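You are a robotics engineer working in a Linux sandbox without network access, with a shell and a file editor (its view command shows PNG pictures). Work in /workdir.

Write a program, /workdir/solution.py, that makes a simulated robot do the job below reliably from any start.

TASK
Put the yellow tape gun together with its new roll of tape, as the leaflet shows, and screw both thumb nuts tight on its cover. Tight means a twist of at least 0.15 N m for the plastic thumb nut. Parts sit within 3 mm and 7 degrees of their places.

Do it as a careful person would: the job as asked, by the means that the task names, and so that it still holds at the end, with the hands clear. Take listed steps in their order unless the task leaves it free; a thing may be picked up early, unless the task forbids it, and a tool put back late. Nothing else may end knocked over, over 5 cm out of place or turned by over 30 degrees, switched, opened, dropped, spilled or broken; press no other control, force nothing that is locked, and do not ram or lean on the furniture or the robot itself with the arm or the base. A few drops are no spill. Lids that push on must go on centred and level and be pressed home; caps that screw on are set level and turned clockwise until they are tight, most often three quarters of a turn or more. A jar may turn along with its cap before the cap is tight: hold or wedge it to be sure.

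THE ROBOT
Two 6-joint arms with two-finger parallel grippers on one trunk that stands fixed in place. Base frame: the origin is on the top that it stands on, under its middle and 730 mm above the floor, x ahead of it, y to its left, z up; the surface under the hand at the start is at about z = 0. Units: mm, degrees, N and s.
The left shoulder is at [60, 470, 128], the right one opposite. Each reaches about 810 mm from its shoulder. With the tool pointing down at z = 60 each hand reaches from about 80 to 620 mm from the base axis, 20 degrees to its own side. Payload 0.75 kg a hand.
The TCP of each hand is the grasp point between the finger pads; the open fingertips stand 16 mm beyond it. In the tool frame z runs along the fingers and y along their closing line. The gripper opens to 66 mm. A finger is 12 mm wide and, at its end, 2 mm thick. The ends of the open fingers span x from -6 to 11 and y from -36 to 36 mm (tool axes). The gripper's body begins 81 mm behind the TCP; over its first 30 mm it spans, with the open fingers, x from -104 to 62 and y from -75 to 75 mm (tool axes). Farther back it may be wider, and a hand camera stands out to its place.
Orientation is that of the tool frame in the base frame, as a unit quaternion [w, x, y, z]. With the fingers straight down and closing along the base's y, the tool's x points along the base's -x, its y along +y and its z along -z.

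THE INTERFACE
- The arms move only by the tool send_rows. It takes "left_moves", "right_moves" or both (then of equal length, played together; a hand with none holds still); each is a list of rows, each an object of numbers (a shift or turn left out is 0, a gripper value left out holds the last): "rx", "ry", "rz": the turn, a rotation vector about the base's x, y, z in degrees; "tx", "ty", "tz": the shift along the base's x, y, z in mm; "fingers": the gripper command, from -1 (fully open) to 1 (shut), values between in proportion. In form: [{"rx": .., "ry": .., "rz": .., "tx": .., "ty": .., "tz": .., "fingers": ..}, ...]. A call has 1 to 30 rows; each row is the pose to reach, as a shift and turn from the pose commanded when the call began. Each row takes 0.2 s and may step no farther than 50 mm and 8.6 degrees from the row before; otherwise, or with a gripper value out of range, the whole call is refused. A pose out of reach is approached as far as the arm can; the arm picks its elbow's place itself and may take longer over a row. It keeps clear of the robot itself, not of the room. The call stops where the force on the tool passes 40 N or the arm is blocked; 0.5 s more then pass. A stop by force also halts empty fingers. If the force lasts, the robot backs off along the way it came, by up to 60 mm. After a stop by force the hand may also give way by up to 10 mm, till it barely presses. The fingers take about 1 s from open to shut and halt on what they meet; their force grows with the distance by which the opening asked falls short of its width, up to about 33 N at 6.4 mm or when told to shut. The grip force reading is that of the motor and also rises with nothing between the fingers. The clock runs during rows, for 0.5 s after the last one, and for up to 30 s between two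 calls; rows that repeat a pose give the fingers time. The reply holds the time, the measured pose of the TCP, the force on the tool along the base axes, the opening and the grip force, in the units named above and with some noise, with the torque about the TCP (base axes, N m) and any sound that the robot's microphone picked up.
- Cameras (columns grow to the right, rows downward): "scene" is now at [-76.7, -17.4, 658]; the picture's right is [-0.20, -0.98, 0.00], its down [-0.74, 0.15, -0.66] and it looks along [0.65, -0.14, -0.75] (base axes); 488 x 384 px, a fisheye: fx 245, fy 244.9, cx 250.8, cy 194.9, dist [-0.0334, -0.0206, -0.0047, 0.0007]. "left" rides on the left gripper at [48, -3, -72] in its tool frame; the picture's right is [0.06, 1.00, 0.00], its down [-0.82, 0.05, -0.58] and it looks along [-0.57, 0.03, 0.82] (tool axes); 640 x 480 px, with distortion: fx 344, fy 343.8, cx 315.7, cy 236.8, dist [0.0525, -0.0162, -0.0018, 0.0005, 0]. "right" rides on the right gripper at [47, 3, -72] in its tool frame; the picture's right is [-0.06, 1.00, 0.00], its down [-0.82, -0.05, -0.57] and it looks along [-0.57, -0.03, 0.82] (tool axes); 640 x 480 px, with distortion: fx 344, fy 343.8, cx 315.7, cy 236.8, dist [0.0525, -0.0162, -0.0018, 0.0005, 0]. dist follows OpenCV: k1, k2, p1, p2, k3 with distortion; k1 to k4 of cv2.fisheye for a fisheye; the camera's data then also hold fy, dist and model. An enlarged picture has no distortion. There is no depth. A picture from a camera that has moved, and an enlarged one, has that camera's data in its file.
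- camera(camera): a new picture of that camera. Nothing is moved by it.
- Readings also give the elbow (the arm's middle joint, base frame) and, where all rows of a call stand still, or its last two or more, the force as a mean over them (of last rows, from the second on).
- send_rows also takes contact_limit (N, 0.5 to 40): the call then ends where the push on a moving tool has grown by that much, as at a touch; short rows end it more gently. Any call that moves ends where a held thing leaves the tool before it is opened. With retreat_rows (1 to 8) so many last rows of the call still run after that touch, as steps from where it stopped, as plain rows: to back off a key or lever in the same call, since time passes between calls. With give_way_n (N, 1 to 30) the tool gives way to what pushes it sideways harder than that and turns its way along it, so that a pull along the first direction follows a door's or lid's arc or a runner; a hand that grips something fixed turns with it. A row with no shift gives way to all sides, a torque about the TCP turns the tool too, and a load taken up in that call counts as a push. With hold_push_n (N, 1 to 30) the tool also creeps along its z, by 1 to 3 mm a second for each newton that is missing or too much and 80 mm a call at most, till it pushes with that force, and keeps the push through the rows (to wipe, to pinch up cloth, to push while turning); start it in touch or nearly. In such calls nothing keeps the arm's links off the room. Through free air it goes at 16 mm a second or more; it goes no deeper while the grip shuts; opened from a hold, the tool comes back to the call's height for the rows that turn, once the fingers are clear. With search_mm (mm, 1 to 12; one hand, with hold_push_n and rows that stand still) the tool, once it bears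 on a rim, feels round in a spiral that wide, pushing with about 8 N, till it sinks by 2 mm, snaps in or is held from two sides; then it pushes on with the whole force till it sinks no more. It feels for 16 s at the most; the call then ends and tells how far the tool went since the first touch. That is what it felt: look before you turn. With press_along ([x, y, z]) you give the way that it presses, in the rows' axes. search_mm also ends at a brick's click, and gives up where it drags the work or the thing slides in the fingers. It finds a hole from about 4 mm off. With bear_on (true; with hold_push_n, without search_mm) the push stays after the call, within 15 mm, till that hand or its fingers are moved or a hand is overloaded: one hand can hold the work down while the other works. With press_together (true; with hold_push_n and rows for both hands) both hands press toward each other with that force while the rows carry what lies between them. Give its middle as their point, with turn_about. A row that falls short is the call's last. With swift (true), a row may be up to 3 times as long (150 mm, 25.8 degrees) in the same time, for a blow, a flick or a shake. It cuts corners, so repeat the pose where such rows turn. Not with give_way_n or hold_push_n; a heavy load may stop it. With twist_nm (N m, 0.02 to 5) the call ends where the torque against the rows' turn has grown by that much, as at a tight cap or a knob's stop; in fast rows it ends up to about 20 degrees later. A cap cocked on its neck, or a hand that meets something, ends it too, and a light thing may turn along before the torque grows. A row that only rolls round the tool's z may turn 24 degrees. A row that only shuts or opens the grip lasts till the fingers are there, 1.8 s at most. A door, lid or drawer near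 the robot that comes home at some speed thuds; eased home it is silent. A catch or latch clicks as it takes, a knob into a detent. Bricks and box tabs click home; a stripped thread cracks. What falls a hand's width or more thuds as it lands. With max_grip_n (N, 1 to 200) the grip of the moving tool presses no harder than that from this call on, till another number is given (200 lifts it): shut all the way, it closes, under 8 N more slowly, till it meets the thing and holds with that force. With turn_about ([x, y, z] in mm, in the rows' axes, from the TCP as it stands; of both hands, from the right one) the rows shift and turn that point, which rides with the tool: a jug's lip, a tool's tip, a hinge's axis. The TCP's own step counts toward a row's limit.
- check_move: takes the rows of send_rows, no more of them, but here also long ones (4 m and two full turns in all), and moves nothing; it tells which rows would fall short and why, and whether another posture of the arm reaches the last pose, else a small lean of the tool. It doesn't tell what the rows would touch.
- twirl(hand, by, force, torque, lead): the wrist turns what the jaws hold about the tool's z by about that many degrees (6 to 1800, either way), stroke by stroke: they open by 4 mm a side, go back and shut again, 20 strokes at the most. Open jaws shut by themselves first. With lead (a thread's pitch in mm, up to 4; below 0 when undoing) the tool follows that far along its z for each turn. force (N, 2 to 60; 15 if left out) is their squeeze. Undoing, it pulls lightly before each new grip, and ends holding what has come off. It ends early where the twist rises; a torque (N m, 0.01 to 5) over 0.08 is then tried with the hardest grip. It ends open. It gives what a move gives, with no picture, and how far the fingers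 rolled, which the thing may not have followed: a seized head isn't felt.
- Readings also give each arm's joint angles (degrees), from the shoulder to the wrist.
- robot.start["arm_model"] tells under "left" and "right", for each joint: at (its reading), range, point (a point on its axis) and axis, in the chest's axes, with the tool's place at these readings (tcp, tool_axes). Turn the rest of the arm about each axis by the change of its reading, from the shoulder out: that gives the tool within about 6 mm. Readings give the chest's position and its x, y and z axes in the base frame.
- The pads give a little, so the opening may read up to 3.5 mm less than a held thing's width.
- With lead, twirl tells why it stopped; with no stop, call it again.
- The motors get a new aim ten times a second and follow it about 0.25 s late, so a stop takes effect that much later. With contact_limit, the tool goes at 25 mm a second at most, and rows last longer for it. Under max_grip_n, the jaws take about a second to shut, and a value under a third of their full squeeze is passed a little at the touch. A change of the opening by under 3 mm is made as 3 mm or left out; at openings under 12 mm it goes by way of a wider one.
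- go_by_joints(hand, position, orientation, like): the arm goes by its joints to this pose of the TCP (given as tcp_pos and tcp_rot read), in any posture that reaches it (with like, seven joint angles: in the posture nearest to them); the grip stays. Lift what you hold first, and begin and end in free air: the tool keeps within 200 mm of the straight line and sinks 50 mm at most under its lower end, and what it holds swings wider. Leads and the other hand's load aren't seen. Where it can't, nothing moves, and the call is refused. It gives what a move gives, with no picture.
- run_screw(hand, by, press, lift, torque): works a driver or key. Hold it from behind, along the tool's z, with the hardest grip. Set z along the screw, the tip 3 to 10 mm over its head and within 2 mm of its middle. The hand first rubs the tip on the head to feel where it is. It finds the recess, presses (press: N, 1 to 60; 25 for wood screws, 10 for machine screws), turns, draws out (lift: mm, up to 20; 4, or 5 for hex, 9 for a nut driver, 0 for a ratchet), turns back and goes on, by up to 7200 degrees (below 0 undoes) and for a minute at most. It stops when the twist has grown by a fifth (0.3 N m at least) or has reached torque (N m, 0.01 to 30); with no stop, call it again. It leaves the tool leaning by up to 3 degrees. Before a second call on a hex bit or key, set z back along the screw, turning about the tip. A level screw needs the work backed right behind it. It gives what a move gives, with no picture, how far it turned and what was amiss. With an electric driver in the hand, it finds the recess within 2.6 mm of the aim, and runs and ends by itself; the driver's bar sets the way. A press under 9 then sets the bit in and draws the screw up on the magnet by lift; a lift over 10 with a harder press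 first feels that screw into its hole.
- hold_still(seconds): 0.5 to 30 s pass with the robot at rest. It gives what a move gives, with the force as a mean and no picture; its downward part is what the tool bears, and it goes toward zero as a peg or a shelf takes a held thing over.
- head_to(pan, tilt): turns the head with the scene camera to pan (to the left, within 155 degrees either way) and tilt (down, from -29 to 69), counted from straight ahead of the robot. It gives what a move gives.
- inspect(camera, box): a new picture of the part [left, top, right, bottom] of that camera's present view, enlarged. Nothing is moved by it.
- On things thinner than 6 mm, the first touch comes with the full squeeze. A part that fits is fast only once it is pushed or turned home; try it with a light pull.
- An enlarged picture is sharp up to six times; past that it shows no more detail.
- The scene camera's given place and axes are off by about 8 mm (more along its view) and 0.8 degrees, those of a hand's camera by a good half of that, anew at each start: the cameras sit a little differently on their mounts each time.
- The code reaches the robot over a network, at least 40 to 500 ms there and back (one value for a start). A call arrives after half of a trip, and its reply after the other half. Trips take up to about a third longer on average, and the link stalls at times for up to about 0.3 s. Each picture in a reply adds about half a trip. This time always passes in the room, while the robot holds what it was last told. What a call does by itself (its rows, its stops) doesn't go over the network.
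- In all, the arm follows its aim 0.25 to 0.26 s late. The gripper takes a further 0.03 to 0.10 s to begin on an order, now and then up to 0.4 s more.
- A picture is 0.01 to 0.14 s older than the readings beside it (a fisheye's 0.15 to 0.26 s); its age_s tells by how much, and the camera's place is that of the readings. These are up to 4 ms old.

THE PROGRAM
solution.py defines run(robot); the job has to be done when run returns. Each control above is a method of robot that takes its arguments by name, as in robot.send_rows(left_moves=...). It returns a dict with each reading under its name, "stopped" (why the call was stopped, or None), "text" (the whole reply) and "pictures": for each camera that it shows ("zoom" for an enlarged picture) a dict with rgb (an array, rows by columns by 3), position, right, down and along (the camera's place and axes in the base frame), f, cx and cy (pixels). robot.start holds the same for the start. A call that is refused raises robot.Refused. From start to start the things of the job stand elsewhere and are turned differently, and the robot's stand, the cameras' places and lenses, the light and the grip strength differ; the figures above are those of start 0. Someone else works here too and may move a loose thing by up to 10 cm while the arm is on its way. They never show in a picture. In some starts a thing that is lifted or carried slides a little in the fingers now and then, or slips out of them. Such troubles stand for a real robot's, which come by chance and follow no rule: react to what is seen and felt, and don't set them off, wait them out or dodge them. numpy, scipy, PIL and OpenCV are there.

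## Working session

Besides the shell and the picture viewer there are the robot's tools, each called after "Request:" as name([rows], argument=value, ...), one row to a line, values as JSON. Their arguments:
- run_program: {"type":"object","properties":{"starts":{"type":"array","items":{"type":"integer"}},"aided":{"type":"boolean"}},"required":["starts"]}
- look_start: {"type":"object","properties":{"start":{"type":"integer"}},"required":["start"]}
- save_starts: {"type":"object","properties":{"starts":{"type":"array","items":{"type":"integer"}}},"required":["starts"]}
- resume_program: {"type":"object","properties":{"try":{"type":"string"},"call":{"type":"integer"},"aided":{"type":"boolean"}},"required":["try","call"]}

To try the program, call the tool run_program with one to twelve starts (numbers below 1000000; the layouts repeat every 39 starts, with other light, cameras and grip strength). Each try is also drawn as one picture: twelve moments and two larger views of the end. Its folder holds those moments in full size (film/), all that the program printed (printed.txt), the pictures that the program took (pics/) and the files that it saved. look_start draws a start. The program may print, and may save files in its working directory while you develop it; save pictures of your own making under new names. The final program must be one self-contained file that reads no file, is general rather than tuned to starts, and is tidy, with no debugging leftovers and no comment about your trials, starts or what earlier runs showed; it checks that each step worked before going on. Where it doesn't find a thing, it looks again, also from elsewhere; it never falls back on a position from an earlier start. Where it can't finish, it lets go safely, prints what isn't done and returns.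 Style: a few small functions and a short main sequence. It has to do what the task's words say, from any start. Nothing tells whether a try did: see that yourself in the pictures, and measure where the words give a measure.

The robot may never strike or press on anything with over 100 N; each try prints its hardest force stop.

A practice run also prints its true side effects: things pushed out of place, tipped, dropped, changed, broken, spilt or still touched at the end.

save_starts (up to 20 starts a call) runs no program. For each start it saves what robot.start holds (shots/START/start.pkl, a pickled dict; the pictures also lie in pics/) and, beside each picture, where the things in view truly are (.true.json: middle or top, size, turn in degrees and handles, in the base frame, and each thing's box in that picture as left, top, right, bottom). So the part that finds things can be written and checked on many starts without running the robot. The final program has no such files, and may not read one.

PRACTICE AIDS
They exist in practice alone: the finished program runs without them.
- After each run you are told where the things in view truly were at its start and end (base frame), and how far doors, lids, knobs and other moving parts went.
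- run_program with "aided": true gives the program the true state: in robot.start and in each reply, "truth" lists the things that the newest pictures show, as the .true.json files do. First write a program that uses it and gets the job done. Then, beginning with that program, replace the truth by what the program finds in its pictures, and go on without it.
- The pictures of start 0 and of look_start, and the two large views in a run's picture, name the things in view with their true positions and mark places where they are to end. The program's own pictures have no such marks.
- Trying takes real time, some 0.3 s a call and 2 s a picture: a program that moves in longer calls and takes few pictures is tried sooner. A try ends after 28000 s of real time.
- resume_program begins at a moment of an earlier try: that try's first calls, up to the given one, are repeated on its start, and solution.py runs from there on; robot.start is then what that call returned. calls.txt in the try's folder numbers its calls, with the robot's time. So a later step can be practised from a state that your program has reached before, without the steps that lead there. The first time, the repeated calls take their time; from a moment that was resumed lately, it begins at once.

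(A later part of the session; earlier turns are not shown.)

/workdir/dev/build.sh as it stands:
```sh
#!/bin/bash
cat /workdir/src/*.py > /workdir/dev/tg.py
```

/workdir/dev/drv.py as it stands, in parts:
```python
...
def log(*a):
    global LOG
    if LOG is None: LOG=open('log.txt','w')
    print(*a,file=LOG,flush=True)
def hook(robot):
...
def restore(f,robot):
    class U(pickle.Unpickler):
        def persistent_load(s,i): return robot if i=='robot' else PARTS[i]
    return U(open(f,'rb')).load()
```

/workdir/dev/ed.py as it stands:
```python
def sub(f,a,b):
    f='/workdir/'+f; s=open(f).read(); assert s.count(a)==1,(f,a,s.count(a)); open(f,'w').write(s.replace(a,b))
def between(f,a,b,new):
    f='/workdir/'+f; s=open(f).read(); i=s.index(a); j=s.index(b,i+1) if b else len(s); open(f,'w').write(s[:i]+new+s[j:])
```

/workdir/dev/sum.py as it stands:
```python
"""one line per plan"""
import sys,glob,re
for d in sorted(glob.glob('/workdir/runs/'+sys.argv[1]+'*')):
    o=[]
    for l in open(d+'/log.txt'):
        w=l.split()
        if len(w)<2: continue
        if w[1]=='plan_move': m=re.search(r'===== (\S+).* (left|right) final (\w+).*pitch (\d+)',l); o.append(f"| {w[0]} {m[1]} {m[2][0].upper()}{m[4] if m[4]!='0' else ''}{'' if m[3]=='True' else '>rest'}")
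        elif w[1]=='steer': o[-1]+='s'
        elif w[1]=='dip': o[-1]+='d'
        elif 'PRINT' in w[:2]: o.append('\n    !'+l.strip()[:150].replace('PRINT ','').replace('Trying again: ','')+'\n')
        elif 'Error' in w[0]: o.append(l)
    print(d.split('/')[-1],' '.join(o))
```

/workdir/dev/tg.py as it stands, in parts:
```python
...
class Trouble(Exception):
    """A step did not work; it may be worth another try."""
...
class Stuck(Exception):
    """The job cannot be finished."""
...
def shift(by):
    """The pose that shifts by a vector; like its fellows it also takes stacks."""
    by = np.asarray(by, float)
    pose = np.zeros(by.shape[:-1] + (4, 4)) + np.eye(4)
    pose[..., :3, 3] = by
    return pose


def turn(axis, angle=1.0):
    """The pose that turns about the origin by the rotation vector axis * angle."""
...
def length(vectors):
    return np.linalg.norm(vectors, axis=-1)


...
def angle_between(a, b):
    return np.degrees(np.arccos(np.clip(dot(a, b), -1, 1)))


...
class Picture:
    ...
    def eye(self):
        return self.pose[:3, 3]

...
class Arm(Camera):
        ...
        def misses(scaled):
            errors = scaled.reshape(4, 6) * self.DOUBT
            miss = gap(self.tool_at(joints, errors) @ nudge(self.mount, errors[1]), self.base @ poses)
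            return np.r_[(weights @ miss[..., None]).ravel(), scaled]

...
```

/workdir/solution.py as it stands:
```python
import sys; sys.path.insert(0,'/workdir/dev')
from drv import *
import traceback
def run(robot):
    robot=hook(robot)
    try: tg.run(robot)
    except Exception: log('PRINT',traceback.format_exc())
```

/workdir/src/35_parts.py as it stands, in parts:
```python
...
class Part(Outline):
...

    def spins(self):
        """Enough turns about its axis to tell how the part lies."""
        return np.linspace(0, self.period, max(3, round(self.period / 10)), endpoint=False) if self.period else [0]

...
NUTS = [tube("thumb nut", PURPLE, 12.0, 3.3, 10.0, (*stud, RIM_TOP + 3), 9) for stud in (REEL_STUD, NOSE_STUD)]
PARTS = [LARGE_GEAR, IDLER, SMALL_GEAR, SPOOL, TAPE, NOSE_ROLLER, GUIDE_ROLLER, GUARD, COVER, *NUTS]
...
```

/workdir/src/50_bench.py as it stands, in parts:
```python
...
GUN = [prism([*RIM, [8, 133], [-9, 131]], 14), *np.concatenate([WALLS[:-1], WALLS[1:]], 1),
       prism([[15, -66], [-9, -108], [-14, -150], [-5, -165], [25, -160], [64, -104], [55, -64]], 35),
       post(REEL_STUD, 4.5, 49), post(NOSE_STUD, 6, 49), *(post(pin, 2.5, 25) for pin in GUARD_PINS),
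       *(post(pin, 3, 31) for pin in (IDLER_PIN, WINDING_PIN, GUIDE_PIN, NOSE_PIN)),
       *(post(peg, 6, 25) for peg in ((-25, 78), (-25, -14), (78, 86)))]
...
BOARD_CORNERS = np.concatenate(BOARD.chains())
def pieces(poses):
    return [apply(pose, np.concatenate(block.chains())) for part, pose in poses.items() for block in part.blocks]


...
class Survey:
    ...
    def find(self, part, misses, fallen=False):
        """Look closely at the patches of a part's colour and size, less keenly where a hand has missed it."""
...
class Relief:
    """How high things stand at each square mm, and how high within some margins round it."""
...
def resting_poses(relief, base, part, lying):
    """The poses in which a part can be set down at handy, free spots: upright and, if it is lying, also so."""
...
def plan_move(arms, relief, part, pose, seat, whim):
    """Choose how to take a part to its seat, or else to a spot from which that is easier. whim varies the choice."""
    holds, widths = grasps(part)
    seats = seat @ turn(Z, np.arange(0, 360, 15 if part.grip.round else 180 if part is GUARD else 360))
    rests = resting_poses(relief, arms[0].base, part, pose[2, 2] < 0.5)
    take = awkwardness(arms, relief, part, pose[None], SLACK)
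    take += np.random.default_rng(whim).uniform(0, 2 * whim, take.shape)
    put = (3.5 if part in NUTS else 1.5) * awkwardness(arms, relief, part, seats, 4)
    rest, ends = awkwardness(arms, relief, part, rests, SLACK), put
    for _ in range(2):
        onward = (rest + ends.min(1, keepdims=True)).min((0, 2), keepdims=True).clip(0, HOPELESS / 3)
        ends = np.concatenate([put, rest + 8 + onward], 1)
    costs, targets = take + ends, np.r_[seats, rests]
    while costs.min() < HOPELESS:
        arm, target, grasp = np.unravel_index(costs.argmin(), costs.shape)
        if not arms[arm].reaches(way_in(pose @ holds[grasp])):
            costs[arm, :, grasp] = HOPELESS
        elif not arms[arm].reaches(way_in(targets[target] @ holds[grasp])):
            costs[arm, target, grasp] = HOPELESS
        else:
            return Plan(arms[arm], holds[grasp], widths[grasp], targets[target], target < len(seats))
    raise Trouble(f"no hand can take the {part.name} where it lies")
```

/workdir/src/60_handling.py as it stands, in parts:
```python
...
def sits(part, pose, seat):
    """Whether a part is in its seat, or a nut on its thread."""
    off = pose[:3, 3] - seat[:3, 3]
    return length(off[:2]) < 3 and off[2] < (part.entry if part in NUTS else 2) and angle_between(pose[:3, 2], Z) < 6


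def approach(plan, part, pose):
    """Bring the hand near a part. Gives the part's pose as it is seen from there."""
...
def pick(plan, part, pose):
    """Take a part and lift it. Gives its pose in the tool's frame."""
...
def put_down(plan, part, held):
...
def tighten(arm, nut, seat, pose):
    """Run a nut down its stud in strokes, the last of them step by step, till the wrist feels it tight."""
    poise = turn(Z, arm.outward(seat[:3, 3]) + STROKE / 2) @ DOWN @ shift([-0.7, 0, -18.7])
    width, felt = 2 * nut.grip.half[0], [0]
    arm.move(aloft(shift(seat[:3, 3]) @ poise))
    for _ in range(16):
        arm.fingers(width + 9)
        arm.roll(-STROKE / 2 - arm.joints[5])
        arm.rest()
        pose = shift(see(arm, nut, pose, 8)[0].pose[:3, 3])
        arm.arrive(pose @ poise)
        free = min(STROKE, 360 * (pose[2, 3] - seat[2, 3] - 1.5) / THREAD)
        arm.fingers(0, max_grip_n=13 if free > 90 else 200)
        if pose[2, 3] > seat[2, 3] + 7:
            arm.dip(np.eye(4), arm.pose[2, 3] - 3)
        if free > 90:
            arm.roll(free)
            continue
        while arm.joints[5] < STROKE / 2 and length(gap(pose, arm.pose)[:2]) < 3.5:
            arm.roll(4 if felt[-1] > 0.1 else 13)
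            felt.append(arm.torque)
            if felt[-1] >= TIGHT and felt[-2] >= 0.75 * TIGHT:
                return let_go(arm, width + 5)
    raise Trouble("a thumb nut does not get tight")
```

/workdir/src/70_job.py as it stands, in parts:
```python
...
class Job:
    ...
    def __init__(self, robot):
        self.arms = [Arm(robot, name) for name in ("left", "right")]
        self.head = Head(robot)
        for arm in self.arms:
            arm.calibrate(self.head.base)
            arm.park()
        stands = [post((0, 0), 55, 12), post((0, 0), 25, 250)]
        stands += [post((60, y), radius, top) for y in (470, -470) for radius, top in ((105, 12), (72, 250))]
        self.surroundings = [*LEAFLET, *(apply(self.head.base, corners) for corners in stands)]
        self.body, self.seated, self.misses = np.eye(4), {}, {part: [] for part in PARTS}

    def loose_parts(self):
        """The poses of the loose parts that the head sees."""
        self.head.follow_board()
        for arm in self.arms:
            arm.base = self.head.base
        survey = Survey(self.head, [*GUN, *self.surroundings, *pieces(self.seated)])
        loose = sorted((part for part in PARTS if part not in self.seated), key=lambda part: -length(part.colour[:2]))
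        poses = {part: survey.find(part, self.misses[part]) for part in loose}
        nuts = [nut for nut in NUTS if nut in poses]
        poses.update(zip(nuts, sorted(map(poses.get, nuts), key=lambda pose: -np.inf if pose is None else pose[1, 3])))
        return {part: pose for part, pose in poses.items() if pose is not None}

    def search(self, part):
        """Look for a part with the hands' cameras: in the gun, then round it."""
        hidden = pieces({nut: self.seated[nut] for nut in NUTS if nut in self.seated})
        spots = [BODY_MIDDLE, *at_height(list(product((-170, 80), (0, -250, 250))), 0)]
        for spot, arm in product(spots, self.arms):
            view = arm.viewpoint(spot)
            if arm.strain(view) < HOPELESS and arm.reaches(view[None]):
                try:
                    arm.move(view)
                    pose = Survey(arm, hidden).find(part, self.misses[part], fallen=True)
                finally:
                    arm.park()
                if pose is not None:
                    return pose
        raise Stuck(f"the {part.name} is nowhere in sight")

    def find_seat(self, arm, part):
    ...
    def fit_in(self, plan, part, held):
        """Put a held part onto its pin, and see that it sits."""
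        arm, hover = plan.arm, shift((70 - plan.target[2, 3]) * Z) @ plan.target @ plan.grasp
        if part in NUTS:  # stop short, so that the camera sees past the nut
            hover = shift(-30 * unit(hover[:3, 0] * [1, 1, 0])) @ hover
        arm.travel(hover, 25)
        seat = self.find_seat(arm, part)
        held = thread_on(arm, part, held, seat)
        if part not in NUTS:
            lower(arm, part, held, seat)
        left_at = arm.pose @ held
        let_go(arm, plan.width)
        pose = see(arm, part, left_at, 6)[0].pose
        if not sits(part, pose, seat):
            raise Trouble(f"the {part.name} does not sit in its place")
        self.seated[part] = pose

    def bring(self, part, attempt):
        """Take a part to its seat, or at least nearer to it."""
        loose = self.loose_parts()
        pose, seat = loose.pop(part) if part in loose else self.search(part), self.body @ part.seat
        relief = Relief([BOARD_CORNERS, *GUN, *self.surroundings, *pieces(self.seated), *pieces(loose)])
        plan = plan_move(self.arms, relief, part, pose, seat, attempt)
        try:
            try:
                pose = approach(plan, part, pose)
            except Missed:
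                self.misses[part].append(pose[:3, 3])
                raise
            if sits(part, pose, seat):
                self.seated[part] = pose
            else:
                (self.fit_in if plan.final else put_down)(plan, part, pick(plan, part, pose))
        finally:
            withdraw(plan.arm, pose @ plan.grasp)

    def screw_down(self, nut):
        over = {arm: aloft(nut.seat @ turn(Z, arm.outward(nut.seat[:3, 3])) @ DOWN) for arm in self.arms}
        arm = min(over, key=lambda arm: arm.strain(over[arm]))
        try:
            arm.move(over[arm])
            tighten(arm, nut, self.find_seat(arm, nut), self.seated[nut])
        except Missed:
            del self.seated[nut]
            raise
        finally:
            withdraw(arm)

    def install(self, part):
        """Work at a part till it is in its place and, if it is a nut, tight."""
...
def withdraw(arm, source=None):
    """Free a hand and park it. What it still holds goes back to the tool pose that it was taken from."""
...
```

```bash
cd /workdir; python3 - <<'E'
import sys; sys.path.insert(0,'dev')
from ed import *
sub('src/35_parts.py','''    def spins(self):''','''    def flipped(self, pose):
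        return pose @ shift(2 * self.middle) @ turn(X, 180)

    def spins(self):''')
sub('src/50_bench.py','''    rests = resting_poses(relief, arms[0].base, part, pose[2, 2] < 0.5)
''','''    rests = resting_poses(relief, arms[0].base, part, angle_between(pose[:3, 2], seat[:3, 2]) > 60)
    rests = part.flipped(rests) if seat[2, 2] < 0 else rests
''')
sub('src/60_handling.py','''    return length(off[:2]) < 3 and off[2] < (part.entry if part in NUTS else 2) and angle_between(pose[:3, 2], Z) < 6
''','''    level = angle_between(pose[:3, 2], seat[:3, 2]) < 6
    return level and length(off[:2]) < 3 and off[2] < (part.entry if part in NUTS else 2)
''')
sub('src/60_handling.py','''    for _ in range(16):''','''    for _ in range(14):''')
sub('src/60_handling.py','''raise Trouble("a thumb nut does not get tight")''','''raise Stuck("a thumb nut does not get tight")''')
sub('src/70_job.py','''        self.body, self.seated, self.misses = np.eye(4), {}, {part: [] for part in PARTS}
''','''        self.body = np.eye(4)  # how the gun's body lies in its nest
        self.seated = {}       # the poses of the parts that are in it
        self.misses = []       # the places where a hand has reached for the next part in vain
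        self.upturned = False  # whether that part lies upside down
''')
sub('src/70_job.py','survey.find(part, self.misses[part]) for','survey.find(part, self.misses) for')
sub('src/70_job.py','find(part, self.misses[part], fallen=True)','find(part, self.misses, fallen=True)')
sub('src/70_job.py','''                    return pose
        raise Stuck(f"the {part.name} is nowhere in sight")
''','''                    return {part: pose}
        return {}
''')
sub('src/70_job.py','''            raise Trouble(f"the {part.name} does not sit in its place")
''','''            raise Trouble(f"the {part.name} does not sit in its place")
        if part in NUTS and pose[2, 3] < seat[2, 3] + 3:
            self.upturned = True
            raise Trouble("a thumb nut slid down its stud without taking the thread")
''')
between('src/70_job.py','    def bring(','    def screw_down','''    def bring(self, part, attempt):
        """Take a part to its seat, or at least nearer to it."""
        loose = self.loose_parts()
        if part not in loose or len(self.misses) % 3 == 2:
            loose.update(self.search(part))
        if part not in loose:
            raise Stuck(f"the {part.name} is nowhere in sight")
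        pose, seat = loose.pop(part), self.body @ (part.flipped(part.seat) if self.upturned else part.seat)
        self.misses.append(pose[:3, 3])
        relief = Relief([BOARD_CORNERS, *GUN, *self.surroundings, *pieces(self.seated), *pieces(loose)])
        plan = plan_move(self.arms, relief, part, pose, seat, attempt)
        try:
            pose = approach(plan, part, pose)
            held = None if sits(part, pose, seat) else pick(plan, part, pose)
            self.misses, self.upturned = [], False
            if held is None:
                self.seated[part] = pose
            elif plan.final:
                self.fit_in(plan, part, held)
            else:
                put_down(plan, part, held)
        finally:
            withdraw(plan.arm, pose @ plan.grasp)

''')
E
bash dev/build.sh
cat > dev/res.py <<'E'
import sys,os,glob; sys.path.insert(0,'/workdir/dev')
from drv import *
import traceback
def run(robot):
    robot=hook(robot)
    start=int(os.getcwd().split('start')[-1].split('_')[0])
    job=restore({18:'/workdir/runs/028_start18/state670.pkl',15:'/workdir/runs/028_start15/state132.pkl',20:'/workdir/runs/028_start20/state326.pkl'}[start],robot)
    job.misses=[]; job.upturned=False
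    try: job.install(next(p for p in PARTS if p not in job.seated)); log(robot.n,'PRINT ok')
    except Exception: log('PRINT',traceback.format_exc())
E
cp dev/res.py solution.py; for a in "18 670" "15 132" "20 326"; do set -- $a; ls runs/028_start$1/state$2.pkl; grep -E "^ *$2[ :]" runs/028_start$1/calls.txt | cut -c1-80; done
```

```text
runs/028_start18/state670.pkl
670 966.1 s go_by_joints
runs/028_start15/state132.pkl
132 184.0 s go_by_joints
runs/028_start20/state326.pkl
326 478.9 s go_by_joints
```

Request:
resume_program(try="028_start15", call=132)

```text
start 15: the program ran to its end; ended at 256 s after 63 calls; force stops 0; side effects: none; picture: runs/029_start15/film.png
truly, at the start (base frame, mm): large reel gear middle [240.0, -358.0, 22.0], turned -15.0 degrees; idler gear middle [208.0, -273.0, 22.0], turned -18.0 degrees; small winding gear middle [325.0, -476.0, 20.0], turned -35.0 degrees; adhesive tape roll middle [464.0, -465.0, 17.0], turned -147.0 degrees; take-up spool middle [486.0, -354.0, 18.0], turned -117.0 degrees; nose roller middle [168.0, 52.0, 10.0], turned -35.0 degrees; reel guard middle [254.0, 51.0, 20.0], turned -96.0 degrees; tape gun cover middle [384.0, 203.0, 19.0], turned -166.0 degrees; plastic thumb nut middle [262.0, -84.0, 16.0], turned 39.0 degrees; plastic thumb nut middle [255.0, -6.0, 16.0], turned -91.0 degrees; grey project board middle [345.0, -80.0, 13.0], turned -90.0 degrees; tape gun body middle [386.0, -92.0, 30.0], turned -90.0 degrees; tape gun leaflet middle [610.0, -80.0, 133.0], turned -90.0 degrees
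truly, at the end (base frame, mm): large reel gear middle [380.0, -96.0, 26.0], turned -17.0 degrees; idler gear middle [362.0, -57.0, 26.0], turned -142.0 degrees; small winding gear middle [325.0, -476.0, 20.0], turned -35.0 degrees; adhesive tape roll middle [464.0, -465.0, 17.0], turned -147.0 degrees; take-up spool middle [486.0, -354.0, 18.0], turned -117.0 degrees; nose roller middle [168.0, 52.0, 10.0], turned -35.0 degrees; reel guard middle [254.0, 51.0, 20.0], turned -96.0 degrees; tape gun cover middle [384.0, 203.0, 19.0], turned -166.0 degrees; plastic thumb nut middle [262.0, -84.0, 16.0], turned 39.0 degrees; plastic thumb nut middle [255.0, -6.0, 16.0], turned -91.0 degrees; wooden stamp middle [290.0, 670.0, 11.0], turned -82.0 degrees; white tray middle [230.0, -680.0, 14.0], turned -90.0 degrees; tape gun body middle [386.0, -93.0, 30.0], turned -90.0 degrees; paint pot middle [60.0, -690.0, 24.0], turned -90.0 degrees; box leaflet middle [518.0, 830.0, 133.0], turned -90.0 degrees
```

Request:
resume_program(try="028_start20", call=326)

```text
start 20: the program ran to its end; ended at 1109 s after 615 calls; force stops 3, the hardest at 40 N; side effects: none; picture: runs/030_start20/film.png
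truly, at the start (base frame, mm): large reel gear middle [152.0, -271.0, 11.0], turned 20.0 degrees; idler gear middle [153.0, -10.0, 11.0], turned -145.0 degrees; small winding gear middle [493.0, -379.0, 22.0], turned 110.0 degrees; adhesive tape roll middle [316.0, -355.0, 17.0], turned 87.0 degrees; take-up spool middle [362.0, -433.0, 18.0], turned -169.0 degrees; guide roller middle [286.0, -61.0, 21.0], turned -47.0 degrees; nose roller middle [219.0, -40.0, 21.0], turned -126.0 degrees; reel guard middle [204.0, 146.0, 20.0], turned -16.0 degrees; tape gun cover middle [342.0, 276.0, 19.0], turned -90.0 degrees; plastic thumb nut middle [107.0, -112.0, 5.0], turned -96.0 degrees; plastic thumb nut middle [219.0, 190.0, 16.0], turned 57.0 degrees; grey project board middle [345.0, -80.0, 13.0], turned -90.0 degrees; tape gun body middle [386.0, -92.0, 30.0], turned -90.0 degrees; tape gun leaflet middle [610.0, -80.0, 133.0], turned -90.0 degrees
truly, at the end (base frame, mm): large reel gear middle [390.0, -69.0, 26.0], turned 16.0 degrees; idler gear middle [372.0, -29.0, 26.0], turned -108.0 degrees; adhesive tape roll middle [390.0, -69.0, 27.0], turned 87.0 degrees; take-up spool middle [395.0, -6.0, 28.0], turned -135.0 degrees; reel guard middle [215.0, 171.0, 20.0], turned -16.0 degrees; tape gun cover middle [354.0, 301.0, 19.0], turned -90.0 degrees; plastic thumb nut middle [107.0, -112.0, 5.0], turned -96.0 degrees; plastic thumb nut middle [231.0, 215.0, 16.0], turned 57.0 degrees; wooden stamp middle [290.0, 670.0, 11.0], turned -82.0 degrees; white tray middle [230.0, -680.0, 14.0], turned -90.0 degrees; paint pot middle [60.0, -690.0, 24.0], turned -90.0 degrees; box leaflet middle [519.0, 830.0, 133.0], turned -90.0 degrees; tape gun body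 middle [396.0, -65.0, 30.0], turned -90.0 degrees
```

Request:
resume_program(try="028_start18", call=670)

```text
start 18: the program ran to its end; ended at 1460 s after 313 calls; force stops 0; side effects: none; picture: runs/031_start18/film.png
truly, at the start (base frame, mm): large reel gear middle [287.0, -474.0, 21.0], turned 20.0 degrees; idler gear middle [196.0, -15.0, 22.0], turned 158.0 degrees; small winding gear middle [349.0, -341.0, 22.0], turned 164.0 degrees; adhesive tape roll middle [372.0, -443.0, 17.0], turned -81.0 degrees; take-up spool middle [443.0, -348.0, 18.0], turned 101.0 degrees; nose roller middle [163.0, -301.0, 10.0], turned 110.0 degrees; reel guard middle [235.0, -316.0, 20.0], turned -82.0 degrees; tape gun cover middle [398.0, 275.0, 19.0], turned -180.0 degrees; plastic thumb nut middle [230.0, 154.0, 16.0], turned -84.0 degrees; plastic thumb nut middle [204.0, 93.0, 16.0], turned 17.0 degrees; wooden stamp middle [290.0, 670.0, 11.0], turned -82.0 degrees; white tray middle [230.0, -680.0, 14.0], turned -90.0 degrees; box leaflet middle [518.0, 830.0, 133.0], turned -90.0 degrees; tape gun body middle [386.0, -92.0, 30.0], turned -90.0 degrees
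truly, at the end (base frame, mm): idler gear middle [363.0, -56.0, 26.0], turned 13.0 degrees; adhesive tape roll middle [381.0, -95.0, 27.0], turned -73.0 degrees; nose roller middle [349.0, 41.0, 25.0], turned 150.0 degrees; reel guard middle [428.0, -78.0, 23.0], turned 89.0 degrees; tape gun cover middle [388.0, -50.0, 45.0], turned -91.0 degrees; plastic thumb nut middle [376.0, 9.0, 45.0], turned -150.0 degrees; wooden stamp middle [290.0, 670.0, 11.0], turned -82.0 degrees; white tray middle [230.0, -680.0, 14.0], turned -90.0 degrees; paint pot middle [60.0, -690.0, 24.0], turned -90.0 degrees; tape gun body middle [387.0, -93.0, 30.0], turned -91.0 degrees; box leaflet middle [518.0, 830.0, 133.0], turned -90.0 degrees
```

```bash
cd /workdir; python3 dev/sum.py 029 | cut -c1-150;  python3 dev/sum.py 03 | cut -c1-150
```

```text
029_start15 | 30 idler Rddssdd 
    !63 ok

030_start20 | 14 nose R51>rest 
    !26 the right arm halted: stopped in row 9 (right hand): the force on the tool passed its limit at 40 N (the readings are from afte
 | 52 nose R90>rest 
    !65 something is in the way of the right hand.
 | 91 nose R90>rest 
    !104 something is in the way of the right hand.
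 | 135 nose R51>rest 
    !148 the right arm halted: stopped in row 9 (right hand): the force on the tool passed its limit at 40 N (the readings are from aft
 | 190 nose R51>rest 
    !203 the right arm halted: stopped in row 8 (right hand): the force on the tool passed its limit at 40 N (the readings are from aft
 | 246 nose R51>rest 
    !259 something is in the way of the right hand.
 
    !274 no hand can take the nose roller where it lies.
 
    !290 no hand can take the nose roller where it lies.
 | 409 nose R39 
    !416 the nose roller is not where it should be.
 
    !432 no hand can take the nose roller where it lies.
 | 535 nose R39 
    !542 the nose roller is not where it should be.
 | 608 nose R28 
    !615 the nose roller is not where it should be.
 
    !Traceback (most recent call last):

031_start18 | 9 thumb L39>rests | 40 thumb L15ssdd 
    !69 a thumb nut slid down its stud without taking the thread.
 | 90 thumb R51>rests | 121 thumb L51>rests | 154 thumb L15ssddsssdssdssdsds 
    !313 ok
```

```bash
cd /workdir && bash dev/build.sh && cp dev/tg.py solution.py && wc -l solution.py src/*.py && awk 'length>120' solution.py | wc -l
```

```text
  1387 solution.py
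   143 src/10_base.py
   173 src/20_seeing.py
    82 src/30_board.py
   201 src/35_parts.py
   295 src/40_robot.py
   201 src/50_bench.py
   138 src/60_handling.py
   154 src/70_job.py
  2774 total
5
```

```bash
cd /workdir && cat src/10_base.py src/20_seeing.py
```

```text
"""Put the tape gun together as its leaflet shows.

The board's printed grid calibrates all three cameras and both arms. Every part is found by
fitting its edges in enlarged pictures, measured again in the fingers, and steered onto its pin.
Poses are 4x4 matrices in the board's frame, whose origin is on the table under the board's
middle; lengths are in mm and angles in degrees.
"""
from contextlib import suppress
from dataclasses import dataclass
from itertools import product

import cv2
import numpy as np
from scipy.ndimage import gaussian_filter1d, median_filter
from scipy.optimize import least_squares
from scipy.spatial.transform import Rotation

APPROACH = 45.0   # how far off the hand stops for a look at a part
CARRY = 105.0     # how high the tool travels
SLACK = 12.0      # how much wider than a part the fingers come
GRIP = 18.0       # N
TIGHT = 0.29      # N m as the wrist reads it, which leaves room for its friction
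STROKE = 270.0    # how far the wrist turns a nut with one grip
THREAD = 1.0      # the studs' pitch
SURE = 0.55       # the share of a part's edges that a hand's camera must find
HOPELESS = 200.0  # the cost of a plan that cannot work


class Trouble(Exception):
    """A step did not work; it may be worth another try."""


class Missed(Trouble):
    """A part was not found at the place where it was sought."""


class Stuck(Exception):
    """The job cannot be finished."""


# ---------------------------------------------------------------- geometry

X, Y, Z = np.eye(3)
DOWN = np.diag([-1.0, 1.0, -1.0, 1.0])


def shift(by):
    """The pose that shifts by a vector; like its fellows it also takes stacks."""
    by = np.asarray(by, float)
    pose = np.zeros(by.shape[:-1] + (4, 4)) + np.eye(4)
    pose[..., :3, 3] = by
    return pose


def turn(axis, angle=1.0):
    """The pose that turns about the origin by the rotation vector axis * angle."""
    vector = np.asarray(angle, float)[..., None] * axis
    pose = shift(0 * vector)
    matrix = Rotation.from_rotvec(vector.reshape(-1, 3), degrees=True).as_matrix()
    pose[..., :3, :3] = matrix.reshape(vector.shape + (3,))
    return pose


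def nudge(pose, step):
    """The pose shifted by step[:3] and turned on the spot by step[3:]."""
    moved = turn(step[..., 3:]) @ pose
    moved[..., :3, 3] = pose[..., :3, 3] + step[..., :3]
    return moved


def gap(start, goal):
    """The step that nudges start into goal."""
    rotation = Rotation.from_matrix(goal[..., :3, :3] @ np.swapaxes(start[..., :3, :3], -1, -2))
    return np.concatenate([goal[..., :3, 3] - start[..., :3, 3], rotation.as_rotvec(degrees=True)], -1)


def rotate(pose, vectors):
    return vectors @ np.swapaxes(pose[..., :3, :3], -1, -2)


def apply(pose, points):
    offset = pose[..., :3, 3]
    return rotate(pose, points) + (offset if np.ndim(points) == 1 else offset[..., None, :])


def inverse(pose):
    return np.linalg.inv(pose)


def length(vectors):
    return np.linalg.norm(vectors, axis=-1)


def unit(vectors):
    return vectors / (length(vectors)[..., None] + 1e-9)


def dot(a, b):
    return np.einsum("...i,...i->...", a, b)


def angle_between(a, b):
    return np.degrees(np.arccos(np.clip(dot(a, b), -1, 1)))


def heading(vector):
    return np.degrees(np.arctan2(vector[..., 1], vector[..., 0]))


def twist(pose):
    """How far a pose turns about z."""
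    return heading(pose[:2, 0] + pose[1::-1, 1] * [1, -1])


def levelled(pose):
    """The share of a pose that slides on the table."""
    return shift(pose[:3, 3] * [1, 1, 0]) @ turn(Z, twist(pose))


def wrap(value, period=360.0):
    return (value + period / 2) % period - period / 2


def at_height(points, z):
    return np.c_[points, np.full(len(points), float(z))]


def ring(radius, z, middle=(0, 0)):
    angles = np.linspace(0, 2 * np.pi, round(13 + 3 * radius))
    radius /= np.cos(angles[1] / 2)
    return at_height(radius * np.c_[np.cos(angles), np.sin(angles)] + middle, z)


def along(corners, spacing):
    """Points spread along a chain of corners, and the chain's direction at each."""
    points, directions = [], []
    for a, b in zip(corners[:-1], corners[1:]):
        count = max(1, round(length(b - a) / spacing))
        points += [a + (b - a) * (i + 0.5) / count for i in range(count)]
        directions += [unit(b - a)] * count
    return np.array(points), np.array(directions)


# ---------------------------------------------------------------- seeing

class Picture:
    """An undistorted picture and the pose of the camera that took it."""

    def __init__(self, shot, pose):
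        self.rgb, self.pose = np.asarray(shot["rgb"], np.float32), pose
        self.focal, self.middle = shot["f"], np.array([shot["cx"], shot["cy"]])
        self.clear = np.pad(np.ones(np.subtract(self.rgb.shape[:2], 6), np.uint8), 3)

    @property
    def eye(self):
        return self.pose[:3, 3]

    def pixels(self, points):
        seen = (points - self.eye) @ self.pose[:3, :3]
        return seen[..., :2] / np.maximum(seen[..., 2:], 1) * self.focal + self.middle

    def rays(self, pixels):
        return unit((pixels - self.middle) / self.focal @ self.pose[:3, :2].T + self.pose[:3, 2])

    def sample(self, points, image=None):
        """The picture's colours, or the values of an image of its size, at points in space."""
        image = self.rgb if image is None else image
        pixels = self.pixels(points).astype(np.float32).reshape(-1, 2)
        rows = np.resize(pixels, (len(pixels) // 1024 + 1, 1024, 2))
        values = cv2.remap(image, rows, None, cv2.INTER_LINEAR, borderMode=cv2.BORDER_REPLICATE)
        return values.reshape((-1,) + image.shape[2:])[:len(pixels)].reshape(points.shape[:-1] + image.shape[2:])

    def shows(self, points):
        return self.sample(points, self.clear) > 0

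    def hide(self, corners):
        """Leave out what a convex thing covers."""
        hull = cv2.convexHull(self.pixels(corners).clip(-9999, 9999).astype(np.int32))
        cv2.fillConvexPoly(self.clear, hull, 0)
        cv2.polylines(self.clear, [hull], True, 0, 7)


class Camera:
    """A camera whose pose is known."""

    def __init__(self, robot, name):
        self.robot, self.name, self.lens = robot, name, robot.start["pictures"][name]

    def raw_pixels(self, points):
        seen = apply(inverse(self.camera_pose), points)
        flat = seen[:, :2] / np.maximum(seen[:, 2:], 1)
        if self.lens["model"] == "fisheye":
            angle = np.arctan(length(flat))
            flat = unit(flat) * (angle * np.polyval([*self.lens["dist"][::-1], 1], angle ** 2))[:, None]
        return flat * self.lens["f"] + [self.lens["cx"], self.lens["cy"]]

    def look(self, centre=None, radius=0):
        """An enlarged picture of a ball in space, or else of the whole view."""
        size = np.array(self.lens["rgb"].shape[1::-1], float)
        low, high = np.zeros(2), size
        if centre is not None:
            pixels = self.raw_pixels(centre + radius * unit(np.array(list(product((-1, 0, 1), repeat=3)))))
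            low = pixels.min(0).clip(0, size - 30)
            high = pixels.max(0).clip(low + 30, size)
        reply = self.robot.inspect(camera=self.name, box=[*low.tolist(), *high.tolist()])
        return Picture(reply["pictures"]["zoom"], self.camera_pose)


def given_pose(shot):
    """A camera's pose in the base frame, as the robot believes it."""
    pose = shift(shot["position"])
    pose[:3, :3] = Rotation.from_matrix(np.c_[shot["right"], shot["down"], shot["along"]]).as_matrix()
    return pose


class Outline:
    """Edges at which the colour changes, given as chains of corners."""
    width, smear = 0.0, (-2, 0, 2)

    def __init__(self, chains, spacing):
        self.points, self.tangents = map(np.concatenate, zip(*(along(chain, spacing) for chain in chains)))

    def edges(self, eye):
        """The edges' points that an eye sees, and the edges' direction at each."""
        return self.points, self.tangents

    def strength(self, profiles, spacing):
        """How plain an edge is at each place of the colour profiles."""
        return 5 * length(gaussian_filter1d(profiles, 2, axis=1, order=1)) / (length(profiles.mean(1))[:, None] + 40)


class Lines(Outline):
    """Bright lines of some width at the most."""
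    smear = (-6, -3, 0, 3, 6)

    def __init__(self, chains, spacing, width):
        super().__init__(chains, spacing)
        self.width = width

    def strength(self, profiles, spacing):
        light = gaussian_filter1d(np.log(profiles.mean(2) + 12), max(1.2, 0.22 * self.width / spacing), axis=1)
        before, after = (np.roll(light, side * max(4, round(self.width / spacing)), 1) for side in (1, -1))
        strength = light - (before + after) / 2
        return strength * (abs(before - after) < 1.2 * strength)


def trace(shape, pose, picture, reach):
    """Seek a shape's edges near where they should be.

    Gives the shape's points that were found, the plane of sight in which each was found, and
    the number of points that were sought.
    """
    points, tangents = shape.edges(apply(inverse(pose), picture.eye))
    shown = picture.shows(apply(pose, points))
    if not shown.any():
        return np.zeros((0, 3)), np.zeros((0, 4)), 0
    points, places, tangents = points[shown], apply(pose, points[shown]), rotate(pose, tangents[shown])
    across = unit(np.cross(tangents, places - picture.eye))
    spacing = 0.5 * np.median((places - picture.eye) @ picture.pose[:3, 2]) / picture.focal
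    count, margin = max(3, round(reach / spacing)), max(6, round(1.4 * shape.width / spacing))
    offsets = np.arange(-count - margin, count + margin + 1) * spacing
    strips = places[:, None] + offsets[:, None] * across[:, None]
    profiles = np.mean([picture.sample(strips + k * spacing * tangents[:, None]) for k in shape.smear], 0)
    strength = shape.strength(profiles, spacing)[:, margin - 1:1 - margin]
    before, here, after = strength[:, :-2], strength[:, 1:-1], strength[:, 2:]
    offsets = offsets[margin:-margin]
    peaks = here * (here > before) * (here >= after)
    best = np.arange(len(points)), (peaks / (1 + 2 * (offsets / offsets[0]) ** 2)).argmax(1)
    bend = np.minimum(before[best] - 2 * here[best] + after[best], -1e-9)
    found = places + (offsets[best[1]] + spacing * (before[best] - after[best]) / (2 * bend))[:, None] * across
    normals = unit(np.cross(tangents, found - picture.eye))
    plain = peaks[best] > 0.035
    return points[plain], np.c_[normals, -normals @ picture.eye][plain], len(points)


@dataclass
class Match:
    pose: np.ndarray
    share: float          # of the edge points sought, those found in their place
    count: int            # their number
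    firmness: np.ndarray  # inverse covariance of the pose


def fit(shape, pose, pictures, doubt, reaches):
    """Move a shape onto its edges in the pictures; doubt is how far off its pose may be at first."""
    prior, belief = pose, np.diag(np.asarray(doubt, float) ** -2)
    for reach in reaches:
        points, planes, sought = zip(*(trace(shape, pose, picture, reach) for picture in pictures))
        points, planes = np.concatenate(points), np.concatenate(planes)
        for scale in np.geomspace(reach, reach / 4, 6):
            places = apply(pose, points)
            miss = dot(planes[:, :3], places) + planes[:, 3]
            slope = np.c_[planes[:, :3], np.radians(np.cross(places - pose[:3, 3], planes[:, :3]))]
            weighted = slope.T / (scale + miss ** 2 / scale) ** 2
            firmness = weighted @ slope + belief
            pose = nudge(pose, -np.linalg.solve(firmness, weighted @ miss + belief @ gap(prior, pose)))
    count = int((abs(miss) < scale).sum())
    return Match(pose, count / max(sum(sought), 12), count, firmness)


def best_of(matches):
    return max(matches, key=lambda match: match.share)


def tint(rgb):
    """Colours as red against green, blue against green, and lightness, all as logarithms."""
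    red, green, blue = np.moveaxis(np.log(rgb + 8), -1, 0)
    return np.stack([red - green, blue - green, (red + green + blue) / 3], -1)


def ground(centre, radius, spacing):
    """A level square of points."""
    steps = np.arange(-(radius // spacing), radius // spacing + 1) * spacing
    return centre + steps[:, None, None] * X + steps[None, :, None] * Y
```

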